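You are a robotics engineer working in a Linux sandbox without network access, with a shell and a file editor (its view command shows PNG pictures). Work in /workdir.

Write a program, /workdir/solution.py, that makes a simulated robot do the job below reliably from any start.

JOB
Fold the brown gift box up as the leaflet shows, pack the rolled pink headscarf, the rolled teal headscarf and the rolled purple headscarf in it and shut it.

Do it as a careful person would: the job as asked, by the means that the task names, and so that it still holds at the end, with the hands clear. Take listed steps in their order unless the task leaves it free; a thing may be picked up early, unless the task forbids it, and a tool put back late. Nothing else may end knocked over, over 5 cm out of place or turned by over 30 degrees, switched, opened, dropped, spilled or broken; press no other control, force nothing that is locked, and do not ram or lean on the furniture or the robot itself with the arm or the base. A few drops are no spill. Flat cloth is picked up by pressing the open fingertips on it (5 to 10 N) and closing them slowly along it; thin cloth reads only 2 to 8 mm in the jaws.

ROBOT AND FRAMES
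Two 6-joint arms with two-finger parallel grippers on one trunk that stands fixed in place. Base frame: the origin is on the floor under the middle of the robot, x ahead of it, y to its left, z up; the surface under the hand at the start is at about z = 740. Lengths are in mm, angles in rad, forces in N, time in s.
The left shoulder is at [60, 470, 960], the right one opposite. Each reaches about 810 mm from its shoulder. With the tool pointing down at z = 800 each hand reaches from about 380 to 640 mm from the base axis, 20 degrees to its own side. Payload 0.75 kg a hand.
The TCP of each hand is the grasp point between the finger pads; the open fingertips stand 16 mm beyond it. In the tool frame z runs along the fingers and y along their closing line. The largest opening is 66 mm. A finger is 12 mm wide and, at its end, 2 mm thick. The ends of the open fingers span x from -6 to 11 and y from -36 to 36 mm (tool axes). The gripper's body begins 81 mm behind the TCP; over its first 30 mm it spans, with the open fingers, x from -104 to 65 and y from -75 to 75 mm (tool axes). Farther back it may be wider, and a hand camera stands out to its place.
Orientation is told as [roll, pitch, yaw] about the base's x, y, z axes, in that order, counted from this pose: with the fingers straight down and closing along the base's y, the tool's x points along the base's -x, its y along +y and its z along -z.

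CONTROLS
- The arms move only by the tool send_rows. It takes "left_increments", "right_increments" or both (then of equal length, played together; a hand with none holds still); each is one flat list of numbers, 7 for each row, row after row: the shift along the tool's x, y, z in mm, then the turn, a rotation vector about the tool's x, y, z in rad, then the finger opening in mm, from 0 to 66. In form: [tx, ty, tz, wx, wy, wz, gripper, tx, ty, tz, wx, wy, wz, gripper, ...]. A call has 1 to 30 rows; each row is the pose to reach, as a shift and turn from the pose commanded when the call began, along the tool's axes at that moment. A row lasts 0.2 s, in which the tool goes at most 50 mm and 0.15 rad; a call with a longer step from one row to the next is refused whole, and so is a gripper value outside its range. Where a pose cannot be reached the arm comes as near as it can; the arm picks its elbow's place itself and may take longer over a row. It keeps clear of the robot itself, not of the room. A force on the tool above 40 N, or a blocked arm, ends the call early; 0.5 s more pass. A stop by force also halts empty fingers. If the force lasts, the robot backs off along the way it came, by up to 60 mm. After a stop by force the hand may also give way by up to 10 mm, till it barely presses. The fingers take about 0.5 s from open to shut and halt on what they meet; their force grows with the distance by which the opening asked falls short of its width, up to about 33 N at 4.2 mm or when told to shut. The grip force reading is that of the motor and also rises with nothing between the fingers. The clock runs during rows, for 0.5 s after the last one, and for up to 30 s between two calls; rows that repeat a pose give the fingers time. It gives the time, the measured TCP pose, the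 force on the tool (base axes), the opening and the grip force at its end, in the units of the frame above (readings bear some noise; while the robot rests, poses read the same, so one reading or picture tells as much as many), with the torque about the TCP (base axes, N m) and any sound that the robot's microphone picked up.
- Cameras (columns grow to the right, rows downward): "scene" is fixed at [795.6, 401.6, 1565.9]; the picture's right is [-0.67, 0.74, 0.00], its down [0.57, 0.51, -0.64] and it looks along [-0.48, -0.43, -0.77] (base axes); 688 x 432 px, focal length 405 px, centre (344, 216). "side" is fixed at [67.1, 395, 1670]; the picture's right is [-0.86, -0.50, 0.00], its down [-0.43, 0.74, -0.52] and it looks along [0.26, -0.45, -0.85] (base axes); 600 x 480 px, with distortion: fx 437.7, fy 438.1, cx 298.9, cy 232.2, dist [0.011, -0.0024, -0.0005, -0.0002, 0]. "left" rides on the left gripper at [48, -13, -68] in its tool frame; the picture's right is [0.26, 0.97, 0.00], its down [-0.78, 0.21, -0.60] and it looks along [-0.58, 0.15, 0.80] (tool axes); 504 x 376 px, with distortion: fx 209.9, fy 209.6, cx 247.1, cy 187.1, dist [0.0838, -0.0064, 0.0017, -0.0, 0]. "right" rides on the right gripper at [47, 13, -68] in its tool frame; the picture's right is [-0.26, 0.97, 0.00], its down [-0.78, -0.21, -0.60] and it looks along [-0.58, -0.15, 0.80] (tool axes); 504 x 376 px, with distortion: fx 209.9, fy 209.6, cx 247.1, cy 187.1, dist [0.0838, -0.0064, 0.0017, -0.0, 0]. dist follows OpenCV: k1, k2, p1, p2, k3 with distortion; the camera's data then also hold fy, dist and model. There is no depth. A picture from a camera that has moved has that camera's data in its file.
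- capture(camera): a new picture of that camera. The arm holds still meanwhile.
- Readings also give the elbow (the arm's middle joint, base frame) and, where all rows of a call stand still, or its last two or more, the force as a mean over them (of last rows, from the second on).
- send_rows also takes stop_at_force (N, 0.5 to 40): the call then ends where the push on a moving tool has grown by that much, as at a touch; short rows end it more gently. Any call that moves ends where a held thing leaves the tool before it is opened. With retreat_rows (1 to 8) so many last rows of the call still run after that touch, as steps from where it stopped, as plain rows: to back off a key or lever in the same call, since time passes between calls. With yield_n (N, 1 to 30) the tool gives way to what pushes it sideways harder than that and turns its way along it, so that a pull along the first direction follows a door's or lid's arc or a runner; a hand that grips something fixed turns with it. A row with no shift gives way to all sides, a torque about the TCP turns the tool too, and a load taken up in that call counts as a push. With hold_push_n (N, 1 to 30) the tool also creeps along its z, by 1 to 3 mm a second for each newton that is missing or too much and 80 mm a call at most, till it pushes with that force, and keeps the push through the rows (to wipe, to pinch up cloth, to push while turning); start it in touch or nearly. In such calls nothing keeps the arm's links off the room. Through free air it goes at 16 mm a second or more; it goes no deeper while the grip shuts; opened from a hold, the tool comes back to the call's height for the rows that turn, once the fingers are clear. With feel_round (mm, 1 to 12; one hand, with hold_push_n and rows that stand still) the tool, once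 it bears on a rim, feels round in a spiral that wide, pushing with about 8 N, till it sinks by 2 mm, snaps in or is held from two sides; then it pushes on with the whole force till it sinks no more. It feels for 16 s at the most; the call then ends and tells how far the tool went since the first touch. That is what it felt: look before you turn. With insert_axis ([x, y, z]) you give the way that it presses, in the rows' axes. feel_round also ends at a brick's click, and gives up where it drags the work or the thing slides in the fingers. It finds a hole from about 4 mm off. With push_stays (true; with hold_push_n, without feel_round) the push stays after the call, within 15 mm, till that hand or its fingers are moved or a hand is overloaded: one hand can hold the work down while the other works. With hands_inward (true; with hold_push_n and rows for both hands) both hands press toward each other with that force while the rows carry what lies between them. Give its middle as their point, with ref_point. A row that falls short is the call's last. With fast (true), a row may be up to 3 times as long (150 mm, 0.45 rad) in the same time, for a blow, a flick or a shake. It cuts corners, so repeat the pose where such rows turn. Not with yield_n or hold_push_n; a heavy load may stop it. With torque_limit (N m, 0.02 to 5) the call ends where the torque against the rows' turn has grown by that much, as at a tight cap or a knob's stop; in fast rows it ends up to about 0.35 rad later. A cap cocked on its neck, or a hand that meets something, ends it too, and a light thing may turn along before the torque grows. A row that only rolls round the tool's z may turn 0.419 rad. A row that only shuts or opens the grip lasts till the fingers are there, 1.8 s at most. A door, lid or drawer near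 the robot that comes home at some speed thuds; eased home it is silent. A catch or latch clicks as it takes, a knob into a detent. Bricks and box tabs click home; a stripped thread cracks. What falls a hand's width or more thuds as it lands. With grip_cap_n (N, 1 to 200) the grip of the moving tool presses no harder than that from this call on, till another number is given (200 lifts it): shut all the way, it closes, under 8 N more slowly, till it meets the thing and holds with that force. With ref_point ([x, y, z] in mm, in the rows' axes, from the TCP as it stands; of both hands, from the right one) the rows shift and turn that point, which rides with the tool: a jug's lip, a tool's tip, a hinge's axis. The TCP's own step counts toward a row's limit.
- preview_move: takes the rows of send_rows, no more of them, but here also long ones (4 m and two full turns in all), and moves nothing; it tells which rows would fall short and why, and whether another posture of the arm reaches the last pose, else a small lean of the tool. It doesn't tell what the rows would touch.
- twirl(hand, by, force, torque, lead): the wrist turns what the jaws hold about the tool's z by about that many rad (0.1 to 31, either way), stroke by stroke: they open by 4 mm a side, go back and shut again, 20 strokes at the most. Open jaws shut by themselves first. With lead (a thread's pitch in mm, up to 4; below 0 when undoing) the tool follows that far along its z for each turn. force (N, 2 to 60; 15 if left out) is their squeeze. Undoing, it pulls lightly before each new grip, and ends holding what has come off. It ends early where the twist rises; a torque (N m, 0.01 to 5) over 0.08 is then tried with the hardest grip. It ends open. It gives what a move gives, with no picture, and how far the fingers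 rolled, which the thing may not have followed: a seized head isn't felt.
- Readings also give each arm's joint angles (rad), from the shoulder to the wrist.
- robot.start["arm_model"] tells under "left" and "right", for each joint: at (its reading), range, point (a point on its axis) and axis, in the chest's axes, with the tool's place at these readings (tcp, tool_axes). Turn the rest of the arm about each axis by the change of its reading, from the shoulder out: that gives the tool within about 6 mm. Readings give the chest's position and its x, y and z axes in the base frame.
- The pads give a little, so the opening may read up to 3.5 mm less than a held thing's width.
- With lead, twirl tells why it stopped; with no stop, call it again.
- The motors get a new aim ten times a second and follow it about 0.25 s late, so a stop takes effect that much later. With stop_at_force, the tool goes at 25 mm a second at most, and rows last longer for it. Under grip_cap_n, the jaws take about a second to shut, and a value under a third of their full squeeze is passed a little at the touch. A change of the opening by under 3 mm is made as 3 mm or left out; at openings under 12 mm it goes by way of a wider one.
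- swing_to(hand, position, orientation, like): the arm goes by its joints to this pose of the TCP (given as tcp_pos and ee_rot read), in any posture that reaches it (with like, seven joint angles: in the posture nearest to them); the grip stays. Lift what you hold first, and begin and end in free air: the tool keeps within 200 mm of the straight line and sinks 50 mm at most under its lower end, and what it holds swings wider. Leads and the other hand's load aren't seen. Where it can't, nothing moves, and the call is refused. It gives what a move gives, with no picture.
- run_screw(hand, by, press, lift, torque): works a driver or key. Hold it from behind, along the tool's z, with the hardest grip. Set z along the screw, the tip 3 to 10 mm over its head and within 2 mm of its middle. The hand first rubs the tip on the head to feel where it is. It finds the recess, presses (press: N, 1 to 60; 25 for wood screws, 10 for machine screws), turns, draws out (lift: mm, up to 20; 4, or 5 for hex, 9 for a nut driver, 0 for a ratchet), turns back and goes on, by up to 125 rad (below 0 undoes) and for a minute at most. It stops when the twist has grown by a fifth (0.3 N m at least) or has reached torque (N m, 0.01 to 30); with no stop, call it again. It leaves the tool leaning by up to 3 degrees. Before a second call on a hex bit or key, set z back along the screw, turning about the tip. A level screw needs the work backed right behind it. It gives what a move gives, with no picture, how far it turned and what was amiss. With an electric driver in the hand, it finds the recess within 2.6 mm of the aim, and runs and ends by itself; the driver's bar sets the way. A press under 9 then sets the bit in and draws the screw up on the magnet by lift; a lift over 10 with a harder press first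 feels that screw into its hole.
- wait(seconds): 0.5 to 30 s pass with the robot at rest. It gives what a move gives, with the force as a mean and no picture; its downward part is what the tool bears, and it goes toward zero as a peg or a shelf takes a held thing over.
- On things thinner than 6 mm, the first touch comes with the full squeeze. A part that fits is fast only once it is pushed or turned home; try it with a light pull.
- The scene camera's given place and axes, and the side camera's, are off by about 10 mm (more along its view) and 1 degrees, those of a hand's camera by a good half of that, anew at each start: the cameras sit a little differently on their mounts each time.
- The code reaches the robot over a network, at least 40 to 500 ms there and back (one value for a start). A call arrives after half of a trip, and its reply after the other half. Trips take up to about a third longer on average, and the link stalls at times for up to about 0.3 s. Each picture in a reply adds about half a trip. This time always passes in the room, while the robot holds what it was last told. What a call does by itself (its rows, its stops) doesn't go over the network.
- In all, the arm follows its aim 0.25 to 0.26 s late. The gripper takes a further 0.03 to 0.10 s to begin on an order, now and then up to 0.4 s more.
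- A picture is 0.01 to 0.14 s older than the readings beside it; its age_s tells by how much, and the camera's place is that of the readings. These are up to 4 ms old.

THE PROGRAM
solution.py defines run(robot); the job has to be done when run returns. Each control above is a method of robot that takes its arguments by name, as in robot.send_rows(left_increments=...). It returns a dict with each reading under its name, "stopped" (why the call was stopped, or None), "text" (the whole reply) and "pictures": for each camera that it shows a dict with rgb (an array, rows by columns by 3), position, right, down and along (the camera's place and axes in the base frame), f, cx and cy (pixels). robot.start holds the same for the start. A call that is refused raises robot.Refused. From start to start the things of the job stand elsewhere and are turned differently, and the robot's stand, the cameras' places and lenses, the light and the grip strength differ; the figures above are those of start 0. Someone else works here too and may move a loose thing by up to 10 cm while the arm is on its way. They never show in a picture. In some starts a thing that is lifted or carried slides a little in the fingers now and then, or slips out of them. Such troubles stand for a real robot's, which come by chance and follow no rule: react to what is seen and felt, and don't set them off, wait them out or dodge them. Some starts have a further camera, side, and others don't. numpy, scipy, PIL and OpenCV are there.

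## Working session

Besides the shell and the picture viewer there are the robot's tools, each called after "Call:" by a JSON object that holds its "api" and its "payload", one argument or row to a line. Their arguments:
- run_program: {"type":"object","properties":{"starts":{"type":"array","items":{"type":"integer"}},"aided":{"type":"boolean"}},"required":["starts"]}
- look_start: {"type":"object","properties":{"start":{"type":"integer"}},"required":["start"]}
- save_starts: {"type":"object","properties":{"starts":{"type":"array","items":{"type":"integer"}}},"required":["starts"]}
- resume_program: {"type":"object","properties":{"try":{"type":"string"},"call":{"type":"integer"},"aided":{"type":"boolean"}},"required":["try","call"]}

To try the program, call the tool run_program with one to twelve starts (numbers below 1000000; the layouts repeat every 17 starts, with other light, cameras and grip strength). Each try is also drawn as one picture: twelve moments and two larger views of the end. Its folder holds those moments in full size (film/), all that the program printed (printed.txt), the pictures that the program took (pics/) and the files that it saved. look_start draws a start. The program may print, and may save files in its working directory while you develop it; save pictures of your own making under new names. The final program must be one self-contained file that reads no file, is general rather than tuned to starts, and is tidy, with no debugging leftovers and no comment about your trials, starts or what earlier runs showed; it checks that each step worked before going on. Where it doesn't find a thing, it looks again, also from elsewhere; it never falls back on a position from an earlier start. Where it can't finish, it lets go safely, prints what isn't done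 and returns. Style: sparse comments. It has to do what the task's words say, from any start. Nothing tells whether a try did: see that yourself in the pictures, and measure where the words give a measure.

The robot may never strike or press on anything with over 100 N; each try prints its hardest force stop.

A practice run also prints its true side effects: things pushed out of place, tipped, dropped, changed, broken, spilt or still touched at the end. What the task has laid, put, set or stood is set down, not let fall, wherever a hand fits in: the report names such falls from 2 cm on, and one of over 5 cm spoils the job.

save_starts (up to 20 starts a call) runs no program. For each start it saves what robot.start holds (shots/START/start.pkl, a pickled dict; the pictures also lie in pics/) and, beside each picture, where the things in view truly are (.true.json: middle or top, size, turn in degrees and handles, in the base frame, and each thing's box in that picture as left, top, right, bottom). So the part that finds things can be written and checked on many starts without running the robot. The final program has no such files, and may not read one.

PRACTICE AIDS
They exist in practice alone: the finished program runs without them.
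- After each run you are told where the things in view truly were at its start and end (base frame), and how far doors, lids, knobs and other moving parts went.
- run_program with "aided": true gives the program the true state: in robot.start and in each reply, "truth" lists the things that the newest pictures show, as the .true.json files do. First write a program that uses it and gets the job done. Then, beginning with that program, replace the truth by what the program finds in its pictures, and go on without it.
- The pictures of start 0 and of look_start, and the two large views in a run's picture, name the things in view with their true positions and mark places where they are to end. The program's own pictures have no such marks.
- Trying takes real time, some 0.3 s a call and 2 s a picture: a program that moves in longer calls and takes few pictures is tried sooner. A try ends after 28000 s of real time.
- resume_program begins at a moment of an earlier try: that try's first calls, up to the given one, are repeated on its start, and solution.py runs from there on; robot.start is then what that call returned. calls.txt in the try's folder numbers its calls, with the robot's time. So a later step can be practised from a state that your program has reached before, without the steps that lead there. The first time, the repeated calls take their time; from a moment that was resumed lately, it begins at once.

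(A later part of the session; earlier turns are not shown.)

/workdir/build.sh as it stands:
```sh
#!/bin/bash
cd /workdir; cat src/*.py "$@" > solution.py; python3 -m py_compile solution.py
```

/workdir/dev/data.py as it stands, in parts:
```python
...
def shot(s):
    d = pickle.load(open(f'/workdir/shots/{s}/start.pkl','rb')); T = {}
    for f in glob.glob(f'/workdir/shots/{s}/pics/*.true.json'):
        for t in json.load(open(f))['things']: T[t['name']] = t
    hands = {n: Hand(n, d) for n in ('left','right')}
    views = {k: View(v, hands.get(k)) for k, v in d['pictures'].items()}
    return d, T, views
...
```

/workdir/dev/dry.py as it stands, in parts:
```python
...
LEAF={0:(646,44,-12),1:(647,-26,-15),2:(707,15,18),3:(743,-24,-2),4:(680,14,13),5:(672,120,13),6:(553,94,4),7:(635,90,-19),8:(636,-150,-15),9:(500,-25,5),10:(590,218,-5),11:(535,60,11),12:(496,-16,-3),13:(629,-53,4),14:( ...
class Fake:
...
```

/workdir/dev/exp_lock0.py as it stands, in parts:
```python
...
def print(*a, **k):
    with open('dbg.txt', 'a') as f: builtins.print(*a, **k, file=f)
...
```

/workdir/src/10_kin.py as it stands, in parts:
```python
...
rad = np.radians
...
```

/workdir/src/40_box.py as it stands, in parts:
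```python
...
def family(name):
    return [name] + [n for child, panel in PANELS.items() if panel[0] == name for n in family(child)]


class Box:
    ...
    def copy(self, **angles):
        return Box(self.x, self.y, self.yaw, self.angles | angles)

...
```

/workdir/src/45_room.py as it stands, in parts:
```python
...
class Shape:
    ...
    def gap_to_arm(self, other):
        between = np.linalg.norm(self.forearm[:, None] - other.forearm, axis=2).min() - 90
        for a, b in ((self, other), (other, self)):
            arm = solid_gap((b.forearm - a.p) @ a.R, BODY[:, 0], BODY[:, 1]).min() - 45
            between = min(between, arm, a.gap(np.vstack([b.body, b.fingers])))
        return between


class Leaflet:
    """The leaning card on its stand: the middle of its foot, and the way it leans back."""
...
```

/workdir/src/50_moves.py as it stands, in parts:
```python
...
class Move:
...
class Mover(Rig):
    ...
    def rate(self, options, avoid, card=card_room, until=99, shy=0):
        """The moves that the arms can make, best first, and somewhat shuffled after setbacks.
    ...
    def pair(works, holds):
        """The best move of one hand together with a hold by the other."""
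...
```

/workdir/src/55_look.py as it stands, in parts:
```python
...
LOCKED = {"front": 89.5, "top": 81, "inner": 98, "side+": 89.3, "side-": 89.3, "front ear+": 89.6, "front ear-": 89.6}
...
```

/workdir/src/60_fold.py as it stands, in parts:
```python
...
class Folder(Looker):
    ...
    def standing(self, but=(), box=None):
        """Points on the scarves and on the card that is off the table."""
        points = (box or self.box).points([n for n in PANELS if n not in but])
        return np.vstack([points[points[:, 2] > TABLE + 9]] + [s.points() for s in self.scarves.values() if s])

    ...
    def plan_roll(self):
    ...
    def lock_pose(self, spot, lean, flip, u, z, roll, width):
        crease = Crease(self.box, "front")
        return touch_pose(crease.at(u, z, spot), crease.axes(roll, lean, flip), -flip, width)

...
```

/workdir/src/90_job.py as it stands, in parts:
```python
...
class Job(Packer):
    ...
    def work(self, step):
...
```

```bash
cd /workdir && ./build.sh && cat > dev/t_top.py <<'EOF'
import sys; sys.path.insert(0,'/workdir/dev')
from dry import *
d,T,_=shot(0); job=Job(Fake(d))
ang={'side+':85,'side-':85,'front ear+':82,'front ear-':82,'back ear+':80,'back ear-':80,'top':52}
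for k,place in ((14,(378,-47,4)),(14,(362,31,-1)),(9,(366,26,1)),(12,(370,-25,0)),(6,(385,-25,-4)),(11,(390,-25,0)),(1,(398,-22,1))):
    l=LEAF[k]; job.leaflet=Leaflet(l[0],l[1],rad(l[2])); job.box=Box(*place[:2],rad(place[2]),ang)
    try: s,work,hold=job.plan_roll()
    except Failed as e: print(k,e); continue
    print(k,place,round(s),work.how)
    for flip in (1,-1):
      for spot,lean in ((0,0),(20,0),(-20,0),(40,0),(-40,0)):
        job.box=job.box.copy(**LOCKED)
        pinch=job.rate([Move(job.right,[job.lock_pose(spot,lean,flip,-8,10,-8,10)],10,0)],np.zeros((1,3)))
        if not pinch: continue
        t=time.time()
        holds=job.holds([(0,(x,-66)) for x in (-80,-60,-40,40,60,80)],job.standing(family('front')),[job.left],width=0,height=53,leans=(20,33,43,50))
        try: s,a,b=job.pair(pinch,holds); print('   ',flip,spot,round(s,1),'room',round(min(b.room,a.shapes[0].gap_to_arm(b.shapes[-1])),1),b.how[0],b.how[1][:,2]*10,round(time.time()-t,1))
        except Failed as e: print('   ',flip,spot,e,len(holds))
EOF
python3 dev/t_top.py
```

```text
14 (378, -47, 4) -1 (0, 0, -1)
    1 0 no room for both hands 98
    1 20 -2.7 room 4.4 (80, -66) [-0.  -7.7 -6.4] 0.1
    1 -20 no room for both hands 98
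    1 40 4.8 room 12.0 (80, -66) [-0.  -7.7 -6.4] 0.1
    1 -40 -2.8 room 2.3 (-80, -66) [ 5.9 -3.4 -7.3] 0.1
    -1 0 -2.8 room 2.3 (-80, -66) [ 5.9 -3.4 -7.3] 0.1
    -1 20 no room for both hands 98
    -1 -20 6.9 room 14.4 (-60, -66) [ 6.6 -3.8 -6.4] 0.1
    -1 40 no room for both hands 98
    -1 -40 9.2 room 14.7 (-80, -66) [ 2.7 -4.7 -8.4] 0.1
14 (362, 31, -1) -1 (-20, 0, -1)
    1 0 no room for both hands 129
    1 20 1.5 room 9.4 (60, -66) [-3.8 -6.6 -6.4] 0.1
    1 -20 no room for both hands 129
    1 40 8.2 room 14.3 (60, -66) [-3.4 -5.9 -7.3] 0.1
    1 -40 -5.6 room -1.4 (-80, -66) [ 4.7 -2.7 -8.4] 0.1
    -1 0 no room for both hands 129
    -1 20 no room for both hands 129
    -1 -20 -4.8 room 0.3 (-60, -66) [ 5.9 -3.4 -7.3] 0.1
    -1 40 no room for both hands 129
    -1 -40 7.0 room 14.9 (-40, -66) [ 6.6 -3.8 -6.4] 0.1
9 (366, 26, 1) 0 (0, 0, -1)
    1 0 no room for both hands 131
    1 20 2.8 room 10.7 (60, -66) [-3.8 -6.6 -6.4] 0.1
    1 -20 no room for both hands 131
    1 40 8.1 room 13.7 (60, -66) [-3.4 -5.9 -7.3] 0.1
    1 -40 -3.2 room 4.0 (-80, -66) [ 4.7 -2.7 -8.4] 0.1
    -1 0 no room for both hands 131
    -1 20 no room for both hands 131
    -1 -20 0.6 room 6.6 (-60, -66) [ 5.9 -3.4 -7.3] 0.1
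    -1 40 no room for both hands 131
    -1 -40 7.0 room 17.6 (-40, -66) [ 6.6 -3.8 -6.4] 0.1
12 (370, -25, 0) -1 (-20, 0, -1)
    1 0 no room for both hands 108
    1 20 no room for both hands 108
    1 -20 no room for both hands 108
    1 40 -0.5 room 6.7 (80, -66) [-0.  -7.7 -6.4] 0.1
    1 -40 -3.2 room 4.1 (-80, -66) [ 4.7 -2.7 -8.4] 0.1
    -1 0 -6.1 room 0.4 (-80, -66) [ 2.7 -4.7 -8.4] 0.1
    -1 20 no room for both hands 108
    -1 -20 1.4 room 9.5 (-60, -66) [ 5.9 -3.4 -7.3] 0.1
    -1 40 no room for both hands 108
    -1 -40 7.0 room 17.7 (-40, -66) [ 6.6 -3.8 -6.4] 0.1
6 (385, -25, -4) -4 (0, -12, -1)
    1 0 no room for both hands 107
    1 20 no room for both hands 107
    1 -20 no room for both hands 107
    1 40 -5.1 room 2.1 (80, -66) [-0.  -7.7 -6.4] 0.1
    1 -40 -2.3 room 5.0 (-80, -66) [ 4.7 -2.7 -8.4] 0.1
    -1 0 -2.7 room 3.8 (-80, -66) [ 2.7 -4.7 -8.4] 0.1
    -1 20 no room for both hands 107
    -1 -20 8.6 room 12.8 (-80, -66) [ 2.7 -4.7 -8.4] 0.1
    -1 40 no room for both hands 107
    -1 -40 8.7 room 12.8 (-80, -66) [ 2.7 -4.7 -8.4] 0.1
11 (390, -25, 0) 1 (0, 0, -1)
    1 0 no room for both hands 108
    1 20 no room for both hands 108
    1 -20 -8.4 room 0.3 (-80, -66) [ 6.6 -3.8 -6.4] 0.1
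    1 40 -0.5 room 6.7 (80, -66) [-0.  -7.7 -6.4] 0.1
    1 -40 4.4 room 9.5 (-80, -66) [ 5.9 -3.4 -7.3] 0.1
    -1 0 1.4 room 9.5 (-80, -66) [ 5.9 -3.4 -7.3] 0.1
    -1 20 no room for both hands 108
    -1 -20 6.9 room 14.4 (-60, -66) [ 6.6 -3.8 -6.4] 0.1
    -1 40 no room for both hands 108
    -1 -40 8.8 room 13.1 (-80, -66) [ 2.7 -4.7 -8.4] 0.1
1 (398, -22, 1) 0 (0, 0, -1)
    1 0 no room for both hands 108
    1 20 -6.3 room 0.8 (80, -66) [-0.  -7.7 -6.4] 0.1
    1 -20 -8.6 room 0.0 (-80, -66) [ 6.6 -3.8 -6.4] 0.1
    1 40 0.8 room 8.0 (80, -66) [-0.  -7.7 -6.4] 0.1
    1 -40 6.9 room 14.3 (-80, -66) [ 6.6 -3.8 -6.4] 0.1
    -1 0 6.9 room 14.3 (-80, -66) [ 6.6 -3.8 -6.4] 0.1
    -1 20 no room for both hands 108
    -1 -20 7.7 room 15.0 (-80, -66) [ 5.9 -3.4 -7.3] 0.1
    -1 40 no room for both hands 108
    -1 -40 8.1 room 14.1 (-60, -66) [ 3.  -1.7 -9.4] 0.1
```

```bash
cd /workdir; ls; ls src dev; wc -l src/*
```

```text
__pycache__
backup
build.sh
dev
go.sh
pics
runs
shots
solution.py
src
start0
tab.py
dev:
base0.py
base1.py
calib.pkl
cam.py
con.py
data.py
dbg.py
dry.py
errfit.py
exp.py
exp_full.py
exp_lock0.py
exp_main.py
exp_poke.py
exp_survey.py
exp_t.py
final.py
fing.py
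fit.py
kin.py
lg.sh
lib.py
loc.py
maps.py
mont.py
pic.py
pokes.py
rep.py
scarfs.py
show.py
showcon.py
showsur.py
sub.py
t_cal.py
t_cl.py
t_eye.py
t_gl.py
t_gv.py
t_top.py

src:
10_kin.py
20_rig.py
30_view.py
40_box.py
45_room.py
47_find.py
48_fit.py
50_moves.py
55_look.py
60_fold.py
70_lid.py
80_pack.py
90_job.py
   164 src/10_kin.py
   118 src/20_rig.py
   132 src/30_view.py
   158 src/40_box.py
   133 src/45_room.py
   148 src/47_find.py
   169 src/48_fit.py
   315 src/50_moves.py
   180 src/55_look.py
   313 src/60_fold.py
   190 src/70_lid.py
   190 src/80_pack.py
   157 src/90_job.py
  2367 total
```

```bash
cd /workdir; cat src/60_fold.py
```

```text
# ---------------------------------------------------------------- folding

SHOVE = 13.0


class Crease:
    """A crease whose inner panel lies on the table, seen in section: u outward from it, z up from the table."""

    def __init__(self, box, name):
        _, point, out, outline = PANELS[name]
        outline = PANELS[{"top": "inner", "back": "lid"}.get(name, name)][3]
        self.out, self.along = box.way(*out, 0), box.way(out[1], -out[0], 0)
        reach = (np.array(outline) - point) @ out
        self.width = reach.max()
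        rim = np.array(outline)[reach > self.width - 0.1] @ (out[1], -out[0])
        self.middle = box.at(*point, 0) + self.along * (rim.max() + rim.min()) / 2
        self.half = (rim.max() - rim.min()) / 2

    def at(self, u, z, spot):
        return self.middle + self.out * u + UP * z + self.along * spot

    def on_panel(self, angle, r, off=0.0):
        """A point r from the crease and off behind the panel's outer face."""
        c, s = np.cos(rad(angle)), np.sin(rad(angle))
        return r * c + (CARD / 2 + off) * s, CARD / 2 + r * s - (CARD / 2 + off) * c

    def axes(self, roll, lean, flip):
        """Jaws across the crease; the wrist lies outward by roll and along the crease by lean."""
        back = np.cos(rad(lean)) * (np.cos(rad(roll)) * UP + np.sin(rad(roll)) * self.out) + np.sin(rad(lean)) * self.along
        across = np.cos(rad(roll)) * self.out - np.sin(rad(roll)) * UP
        return aim(-back, cross(across * flip, -back))


def sprung(angle):
    """Where a crease comes to rest after it was bent so far."""
    return 0.56 * angle - 2


class Folder(Looker):
    def expect(self, holder, **angles):
        shift, holder.anchor = holder.drift(), holder.tip()
        self.box = Box(self.box.x + shift[0], self.box.y + shift[1], self.box.yaw, self.box.angles | angles)

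    def standing(self, but=(), box=None):
        """Points on the scarves and on the card that is off the table."""
        points = (box or self.box).points([n for n in PANELS if n not in but])
        return np.vstack([points[points[:, 2] > TABLE + 9]] + [s.points() for s in self.scarves.values() if s])

    def poke(self, hand, name, top, spot, lean, flip, width):
        """The outer finger's pad slides along the table into a flat panel's edge and takes it up by friction."""
        crease = Crease(self.box, name)
        R = crease.axes(np.degrees(4.5 / width), lean, flip)
        pose = lambda u, z: touch_pose(crease.at(u, z, spot), R, flip, width)
        force = lambda u, z: crease.out * u + UP * z
        rim, angles, holder = crease.width, np.r_[0:20:1.5, 20:top + 1:4], self.other(hand)
        self.go(hand, pose(rim + 7, 25), width)
        self.slide(hand, pose(rim + 6, 4), step=8)
        self.settle(hand, within=1.5)
        self.follow(hand, [pose(rim + u, 0.3) for u in (6, 6, 6, 3, 0, 0, 0, 0)],
                    push=[force(u, z) for u, z in ((0, -2), (0, -4), (0, -4), (-2, -4), (-4, -4), (-7, -4), (1 - SHOVE, -3), (-SHOVE, -3))])
        lack = UP * np.clip(21 - holder.force[2], 0, 7)
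        holder.holding = holder.holding - lack
        self.follow(hand, [pose(*crease.on_panel(a, rim, -0.5)) for a in angles],
                    push=[force(*rot_z(rad(a))[:2, :2] @ (-SHOVE, 1 + min(a, 15) * 16 / rim)) for a in angles])
        self.debug("poked", hand, crease)
        holder.holding = holder.holding + lack
        self.unload(hand)
        u, z = crease.on_panel(top, rim)
        self.follow(hand, [pose(u + 6, z + 8)] * 2 + [pose(rim + 10, z + 8)], push=np.zeros(3))

    @staticmethod
    def sweep_poses(crease, spot, lean, flip, width, roll, end, rest, top, count):
        """The outer finger comes down beside the raised edge, takes it up and goes on round the crease."""
        edge = lambda angle: vec(*crease.on_panel(angle, crease.width))
        under = np.clip(edge(rest)[1] - 4.5, 2, 10)
        face = under * vec(np.tan(rad(roll + 5)), 1)
        tips = [(edge(rest) - face + (11, 30), 0), (edge(rest) - face + (9, 0), 0)]
        for angle in np.linspace(rest, top, count):
            t = np.clip((angle - 40) / 45, 0, 1)
            tip = (1 - t) * (edge(angle) - face - (4, 0)) + t * vec(*crease.on_panel(angle, crease.width - 10))
            tips.append((tip, np.clip((angle - 50) / 70, 0, 1)))
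        widths = [width + t * (28 - width) for _, t in tips]
        return [touch_pose(crease.at(*tip, spot), crease.axes(roll + t * (end - roll), lean, flip), flip, w)
                for (tip, t), w in zip(tips, widths)], widths

    def rest(self, name):
        return self.box.angles[name] + self.box.angles.get({"top": "inner", "back": "lid"}.get(name), 0)

    def plan_sweep(self, name, top):
        crease, options = Crease(self.box, name), []
        for hand, flip, lean, spot, (width, roll), end in product(
                self.hands, (1, -1), (0, 15, -15, 28, -28, 38, -38), (0, 0.6, -0.6), ((40, 20), (66, 20), (66, 12), (66, 6)), (12, 40)):
            how = spot * min(crease.half, 50), lean, flip, width, roll, end
            poses, widths = self.sweep_poses(crease, *how, self.rest(name), top, 4)
            poses = [touch_pose(crease.at(crease.width, 0, how[0]), crease.axes(5, lean, flip), flip, width)] + poses
            options.append(Move(hand, poses, [width] + widths, abs(lean) / 6 + 2 * abs(spot) - roll / 6, how))
        works = self.rate(options, self.standing(family(name)))
        swept = np.vstack([self.standing(box=self.box.copy(**{name: a})) for a in (90, min(top, 160))])
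        if name == "top":
            spots = [(abs(x) / 15 + (y + 102) / 4, (x, y)) for x in (-20, -10, 0, 10, 20) for y in (-95, -102)]
        elif PANELS[name][0] == "base":
            spots = [(abs(y) / 25, (x, y)) for x in (-25, 25) for y in (-45, -20, 20, 45)]
        else:
            spots = [((200 - y) / 25 if name == "flap" else abs(y - 190) / 25, (x, y)) for x in (-45, 0, 45) for y in (150, 180, 220)]
        holds = self.holds(spots, swept, width=14 if name == "top" else 36)
        shove = -SHOVE * crease.out
        return self.pair([m.lean_on(shove, 0) for m in works], [m.lean_on(-shove * BRACE - 24 * UP, -1) for m in holds])

    def sweep(self, name, top):
        score, work, hold = self.plan_sweep(name, top)
        hand = work.hand
        self.hold(hold, 24)
        self.debug(f"sweep {name} {hand.name} {np.round(work.how)} {score:.0f}", hold.hand)
        if self.rest(name) < 8.5:
            self.poke(hand, name, 44, *work.how[:4])
            self.expect(hold.hand, **{name: 18})
            self.locate(name)
            if self.rest(name) < 8.5:
                raise Failed(f"the {name} stayed flat")
        crease = Crease(self.box, name)
        poses, widths = self.sweep_poses(crease, *work.how, self.rest(name), top, int(top / 9))
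        self.go(hand, poses[0], widths[0])
        self.slide(hand, poses[1], step=8)
        self.settle(hand, within=1.5)
        self.follow(hand, between(poses[1], poses[2], 5))
        self.drive(hand, poses[3:], widths[3:], chunk=3, limit=26)
        self.debug("top", hand, crease)
        self.unload(hand)
        back = poses[:1:-1]
        self.follow(hand, back[:len(back) * 2 // 3])
        self.expect(hold.hand, **{name: sprung(top)})
        self.lift(hand, 45)
        self.lift(hold.hand, 25)

    def forks(self, name, spots, avoid):
        """Holds with the jaws astride a wall and the inner tip on the base: leaning out, then leaning in."""
        crease, options = Crease(self.box, name), []
        top = crease.on_panel(self.box.angles[name], crease.width)[0] - CARD / 2
        for hand, flip, lean, (cost, spot) in product(self.hands, (1, -1), (12, -12, 22, -22, 32, -32, 42, -42), spots):
            poses = [touch_pose(crease.at(u, z, spot - np.tan(rad(lean)) * (CARD - z) * 0.5), crease.axes(roll, lean, flip))
                     for u, z, roll in ((top, 80, 3), (top, 38, 3), (0, CARD, -4), (0, CARD, 3))]
            options.append(Move(hand, poses, [44, 44, 5, 5], cost + abs(lean) / 12))
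        return self.rate(options, avoid, shy=11)

    def fork(self, move, name):
        hand, crease = move.hand, Crease(self.box, name)
        self.make_room(move)
        self.go(hand, move.poses[0], 44)
        self.confirm(hand)
        down = between(*move.poses[:2], 12) + between(move.poses[1], raised(move.poses[3], 6), 6)
        self.follow(hand, down, np.interp(np.arange(len(down)), [0, len(down) - 5, len(down) - 1], [44, 44, 16]))
        self.follow(hand, [raised(move.poses[3], 5)] * 3 + [raised(move.poses[3], 1)], 5)
        hand.holding = self.press(hand, -UP * 20)
        hand.anchor = hand.tip() - crease.out * ((hand.tip() - crease.middle) @ crease.out)
        self.expect(hand)

    def unfork(self, move):
        hand = move.hand
        self.unload(hand)
        self.follow(hand, [hand.pose(), raised(hand.pose(), 6)], push=np.zeros(3))
        self.follow(hand, [raised(hand.pose(), 2)] * 2 + between(hand.pose(), move.poses[1], 8)[1:] + move.poses[:1], 44)

    def ear_poses(self, name, R, angles):
        side, (_, y), (_, out), outline = PANELS[name]
        touches = []
        for angle in angles:
            box = self.box.copy(**{name: angle, side: 87})
            F, t = box.frames()[name]
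            touches.append(backed(touch_pose(F @ vec(np.sign(outline[0][0]) * 126, y + out * 34, 0) + t, R), box, name))
        return zip(*touches)

    def plan_ear(self, name, top):
        options, side, first = [], PANELS[name][0], self.box.angles[name] - 22
        for hand, lean, way, yaw in product(self.hands, (0, 15, 28, 42), (-45, -20, 0, 20, 45), range(0, 360, 90)):
            if lean or not way:
                back = rot_z(hand.side * rad(90 - way))[:, 0]
                R = aim(-UP * np.cos(rad(lean)) - back * np.sin(rad(lean)), rot_z(rad(yaw) + self.box.yaw)[:, 0])
                poses, depths = self.ear_poses(name, R, np.linspace(first, top, 4))
                options.append(Move(hand, [raised(poses[0], 30), *poses], 0, max(depths) / 4 + lean / 20, R))
        avoid = self.standing([side, name])
        works = self.rate(options, avoid)
        away = np.sign(Crease(self.box, side).along @ self.box.way(0, -PANELS[name][1][1], 0))
        return self.pair(works, self.forks(side, [(0, 5 * away), (2, 20 * away), (2, -10 * away)], avoid))

    def ear(self, name, top):
        score, work, hold = self.plan_ear(name, top)
        self.fork(hold, PANELS[name][0])
        hand, (poses, _) = work.hand, self.ear_poses(name, work.how, np.linspace(self.box.angles[name] - 22, top, 17))
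        self.debug(f"ear {name} {hand.name} {score:.0f}", hold.hand)
        self.go(hand, raised(poses[0], 30), 0)
        self.slide(hand, poses[0], step=10)
        self.settle(hand, within=2)
        self.follow(hand, poses[:4])
        if self.drive(hand, poses[4:10], chunk=3, limit=14):
            hold.hand.goal = hold.hand.solve(*hold.poses[2], 10)
            self.drive(hand, poses[10:], chunk=3, limit=14)
        self.debug(f"top {work.how[:, 2]} {work.cost:.1f}", hand)
        reached = np.argmin([np.linalg.norm(p - hand.pose()[0]) for p, _ in poses])
        self.unload(hand)
        self.follow(hand, poses[reached::-1][:10])
        self.expect(hold.hand, **{name: sprung(top * (reached - 2) / 14) - 4})
        self.lift(hand, 40)
        self.unfork(hold)

    def raise_poses(self, spot, lean, flip, count):
        """The outer finger slides in under the front wall and stands it up."""
        crease, rest = Crease(self.box, "front"), self.box.angles["front"]
        start = vec(*crease.on_panel(rest, 38, 4))
        start[1] = max(start[1], 4)
        tips = [start + (50, 42), start + (12, 0), start] + [crease.on_panel(a, 37) for a in np.linspace(rest + 5, 89, count)]
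        rolls = [48] * 3 + list(np.linspace(48, 60, count))
        return [touch_pose(crease.at(*tip, spot), crease.axes(roll, lean, flip), flip, 66) for tip, roll in zip(tips, rolls)]

    def roll_poses(self, spot, lean, flip, angles):
        """With the outer finger on the front wall, the inner one takes the inner wall over and down."""
        crease, poses, widths = Crease(self.box, "front"), [], []
        for rolled in angles:
            F, t = self.box.copy(front=89, top=min(rolled, 90), inner=max(rolled - 90, 0)).frames()["inner"]
            point = F @ vec(0, -126.3 - 33, 0) + t - crease.middle
            tip = vec(point @ crease.out, point[2])
            u, z = crease.on_panel(89, 36) - tip
            roll = np.clip(np.degrees(np.arctan2(-z, u)), -8, 60)
            widths.append(u / np.cos(rad(roll)) + 0.06 * (roll < -7) * (50 - tip[1]))
            poses.append(touch_pose(crease.at(*tip, spot), crease.axes(roll, lean, flip), -flip, widths[-1]))
        return poses, widths

    def pry(self, hand, spot, lean, flip):
        """The outer fingertip wedges the front wall up at the creased wall top."""
        crease = Crease(self.box, "front")
        pose = lambda u, z: touch_pose(crease.at(u, z, spot), crease.axes(45, lean, flip), flip, 66)
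        force = lambda u, z: crease.out * u + UP * z
        self.go(hand, pose(98, 46), 66)
        self.slide(hand, pose(56, 5), step=10)
        self.settle(hand, within=1.5)
        self.follow(hand, [pose(u, 1.5) for u in (56, 56, 53, 50, 50, 50)], push=[force(u, -2) for u in (0, 0, -2, -5, -9, -10)])
        angles = np.linspace(0, 45, 9)
        arc = [pose(*crease.on_panel(a, 50, -1.5)) for a in angles]
        self.follow(hand, arc, push=[force(*rot_z(rad(a))[:2, :2] @ (-10, min(7, a / 2))) for a in angles])
        self.debug("pried", hand, crease)
        self.unload(hand)
        self.follow(hand, [arc[5], pose(52, 20), pose(60, 20)], push=np.zeros(3))

    def plan_roll(self):
        options = []
        for flip, lean, spot in product((1, -1), (0, 12, -12), (0, 20, -20)):
            poses, widths = self.roll_poses(spot, lean, flip, (42, 60, 100, 140, 180))
            poses = self.raise_poses(spot, lean, flip, 2) + poses + [self.lock_pose(spot, lean, flip, -26, 5, -14, 35)]
            options.append(Move(self.right, poses, [66] * 5 + widths + [35], abs(lean) / 6 + abs(spot) / 10, (spot, lean, flip)))
        standing = self.standing(family("front"))
        holds = self.holds([((45 - y) / 15, (0, y)) for y in (25, 45)], standing, [self.left])
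        return self.pair(self.rate(options, standing), holds)

    def roll(self):
        """Stands the front wall up, and rolls the inner wall over the ears until its tabs click."""
        score, work, hold = self.plan_roll()
        hand = work.hand
        self.hold(hold, 24)
        if self.box.angles["front"] < 78:
            self.clicks = 0
        if self.box.angles["front"] < 15:
            self.pry(hand, *work.how)
            self.expect(hold.hand, front=27)
            self.locate("front")
            if self.box.angles["front"] < 15:
                raise Failed("the front wall stayed flat")
        poses = self.raise_poses(*work.how, 9)
        self.go(hand, poses[0], 66)
        self.slide(hand, poses[1], step=8)
        self.settle(hand, within=1.5)
        self.slide(hand, poses[2], step=5)
        self.debug(f"roll {np.round(work.how)} {score:.0f}", hand)
        self.drive(hand, poses[3:])
        if not self.drive(hand, *self.roll_poses(*work.how, range(42, 79, 6)), limit=18):
            raise Failed("the fingers caught on the inner wall's edge")
        self.drive(hand, *self.roll_poses(*work.how, (84, 90)), limit=22)
        # Easing off lets the ears spring out from under the inner wall.
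        angles = 80, 70, 60, 70, 78, 86, 92, 98, 105, 112, 120, 128, 136, 143, 150
        for _ in range(3):
            if self.drive(hand, *self.roll_poses(*work.how, angles), limit=27):
                break
            hand.load = np.zeros(6)
            self.debug("jam", hand)
        else:
            raise Failed("the inner wall jammed")
        self.debug("rolled", hand, Crease(self.box, "front"))
        self.lock(hand, *work.how)
        self.expect(hold.hand, **LOCKED)
        self.lift(hand, 70)
        self.lift(hold.hand, 25)

    def lock_pose(self, spot, lean, flip, u, z, roll, width):
        crease = Crease(self.box, "front")
        return touch_pose(crease.at(u, z, spot), crease.axes(roll, lean, flip), -flip, width)

    def lock(self, hand, spot, lean, flip):
        """Squeezes the inner wall against the front wall and presses its tabs into the slots."""
        drift = self.other(hand).drift()
        pose = lambda *how: self.lock_pose(spot, lean, flip, *how)
        moved = lambda *how: [(p + drift, R) for p, R in [pose(*how)] * 4]
        for u, z, roll, width, grip in ((-23, 17, -10, 28, 27), (-25, 11, -12, 32, 30), (-26, 5, -14, 35, 32)):
            self.drive(hand, [pose(u, z, roll, width)] * 2, grip)
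        hand.load = np.zeros(6)
        self.follow(hand, moved(-22, 5, -14, 31), 0, push=np.zeros(3), slack=30)
        self.debug("squeezed", hand, Crease(self.box, "front"))
        for roll, down in ((-8, 0), (-8, 12), (-14, 18), (-17, 19), (-10, 0), (-19, 21)):
            if self.clicks < 2:
                self.follow(hand, moved(-8, 5, roll, 10), push=-UP * down, slack=30)
                self.debug(f"down {down} {self.clicks}", hand, Crease(self.box, "front"))
        self.unload(hand)
        self.follow(hand, [hand.pose()] * 3, push=np.zeros(3), slack=60)
        self.follow(hand, [raised(hand.pose(), by) for by in (1, 3, 6, 8, 10)], (20, 24, 30, 36, 40), push=np.zeros(3), slack=60)
```

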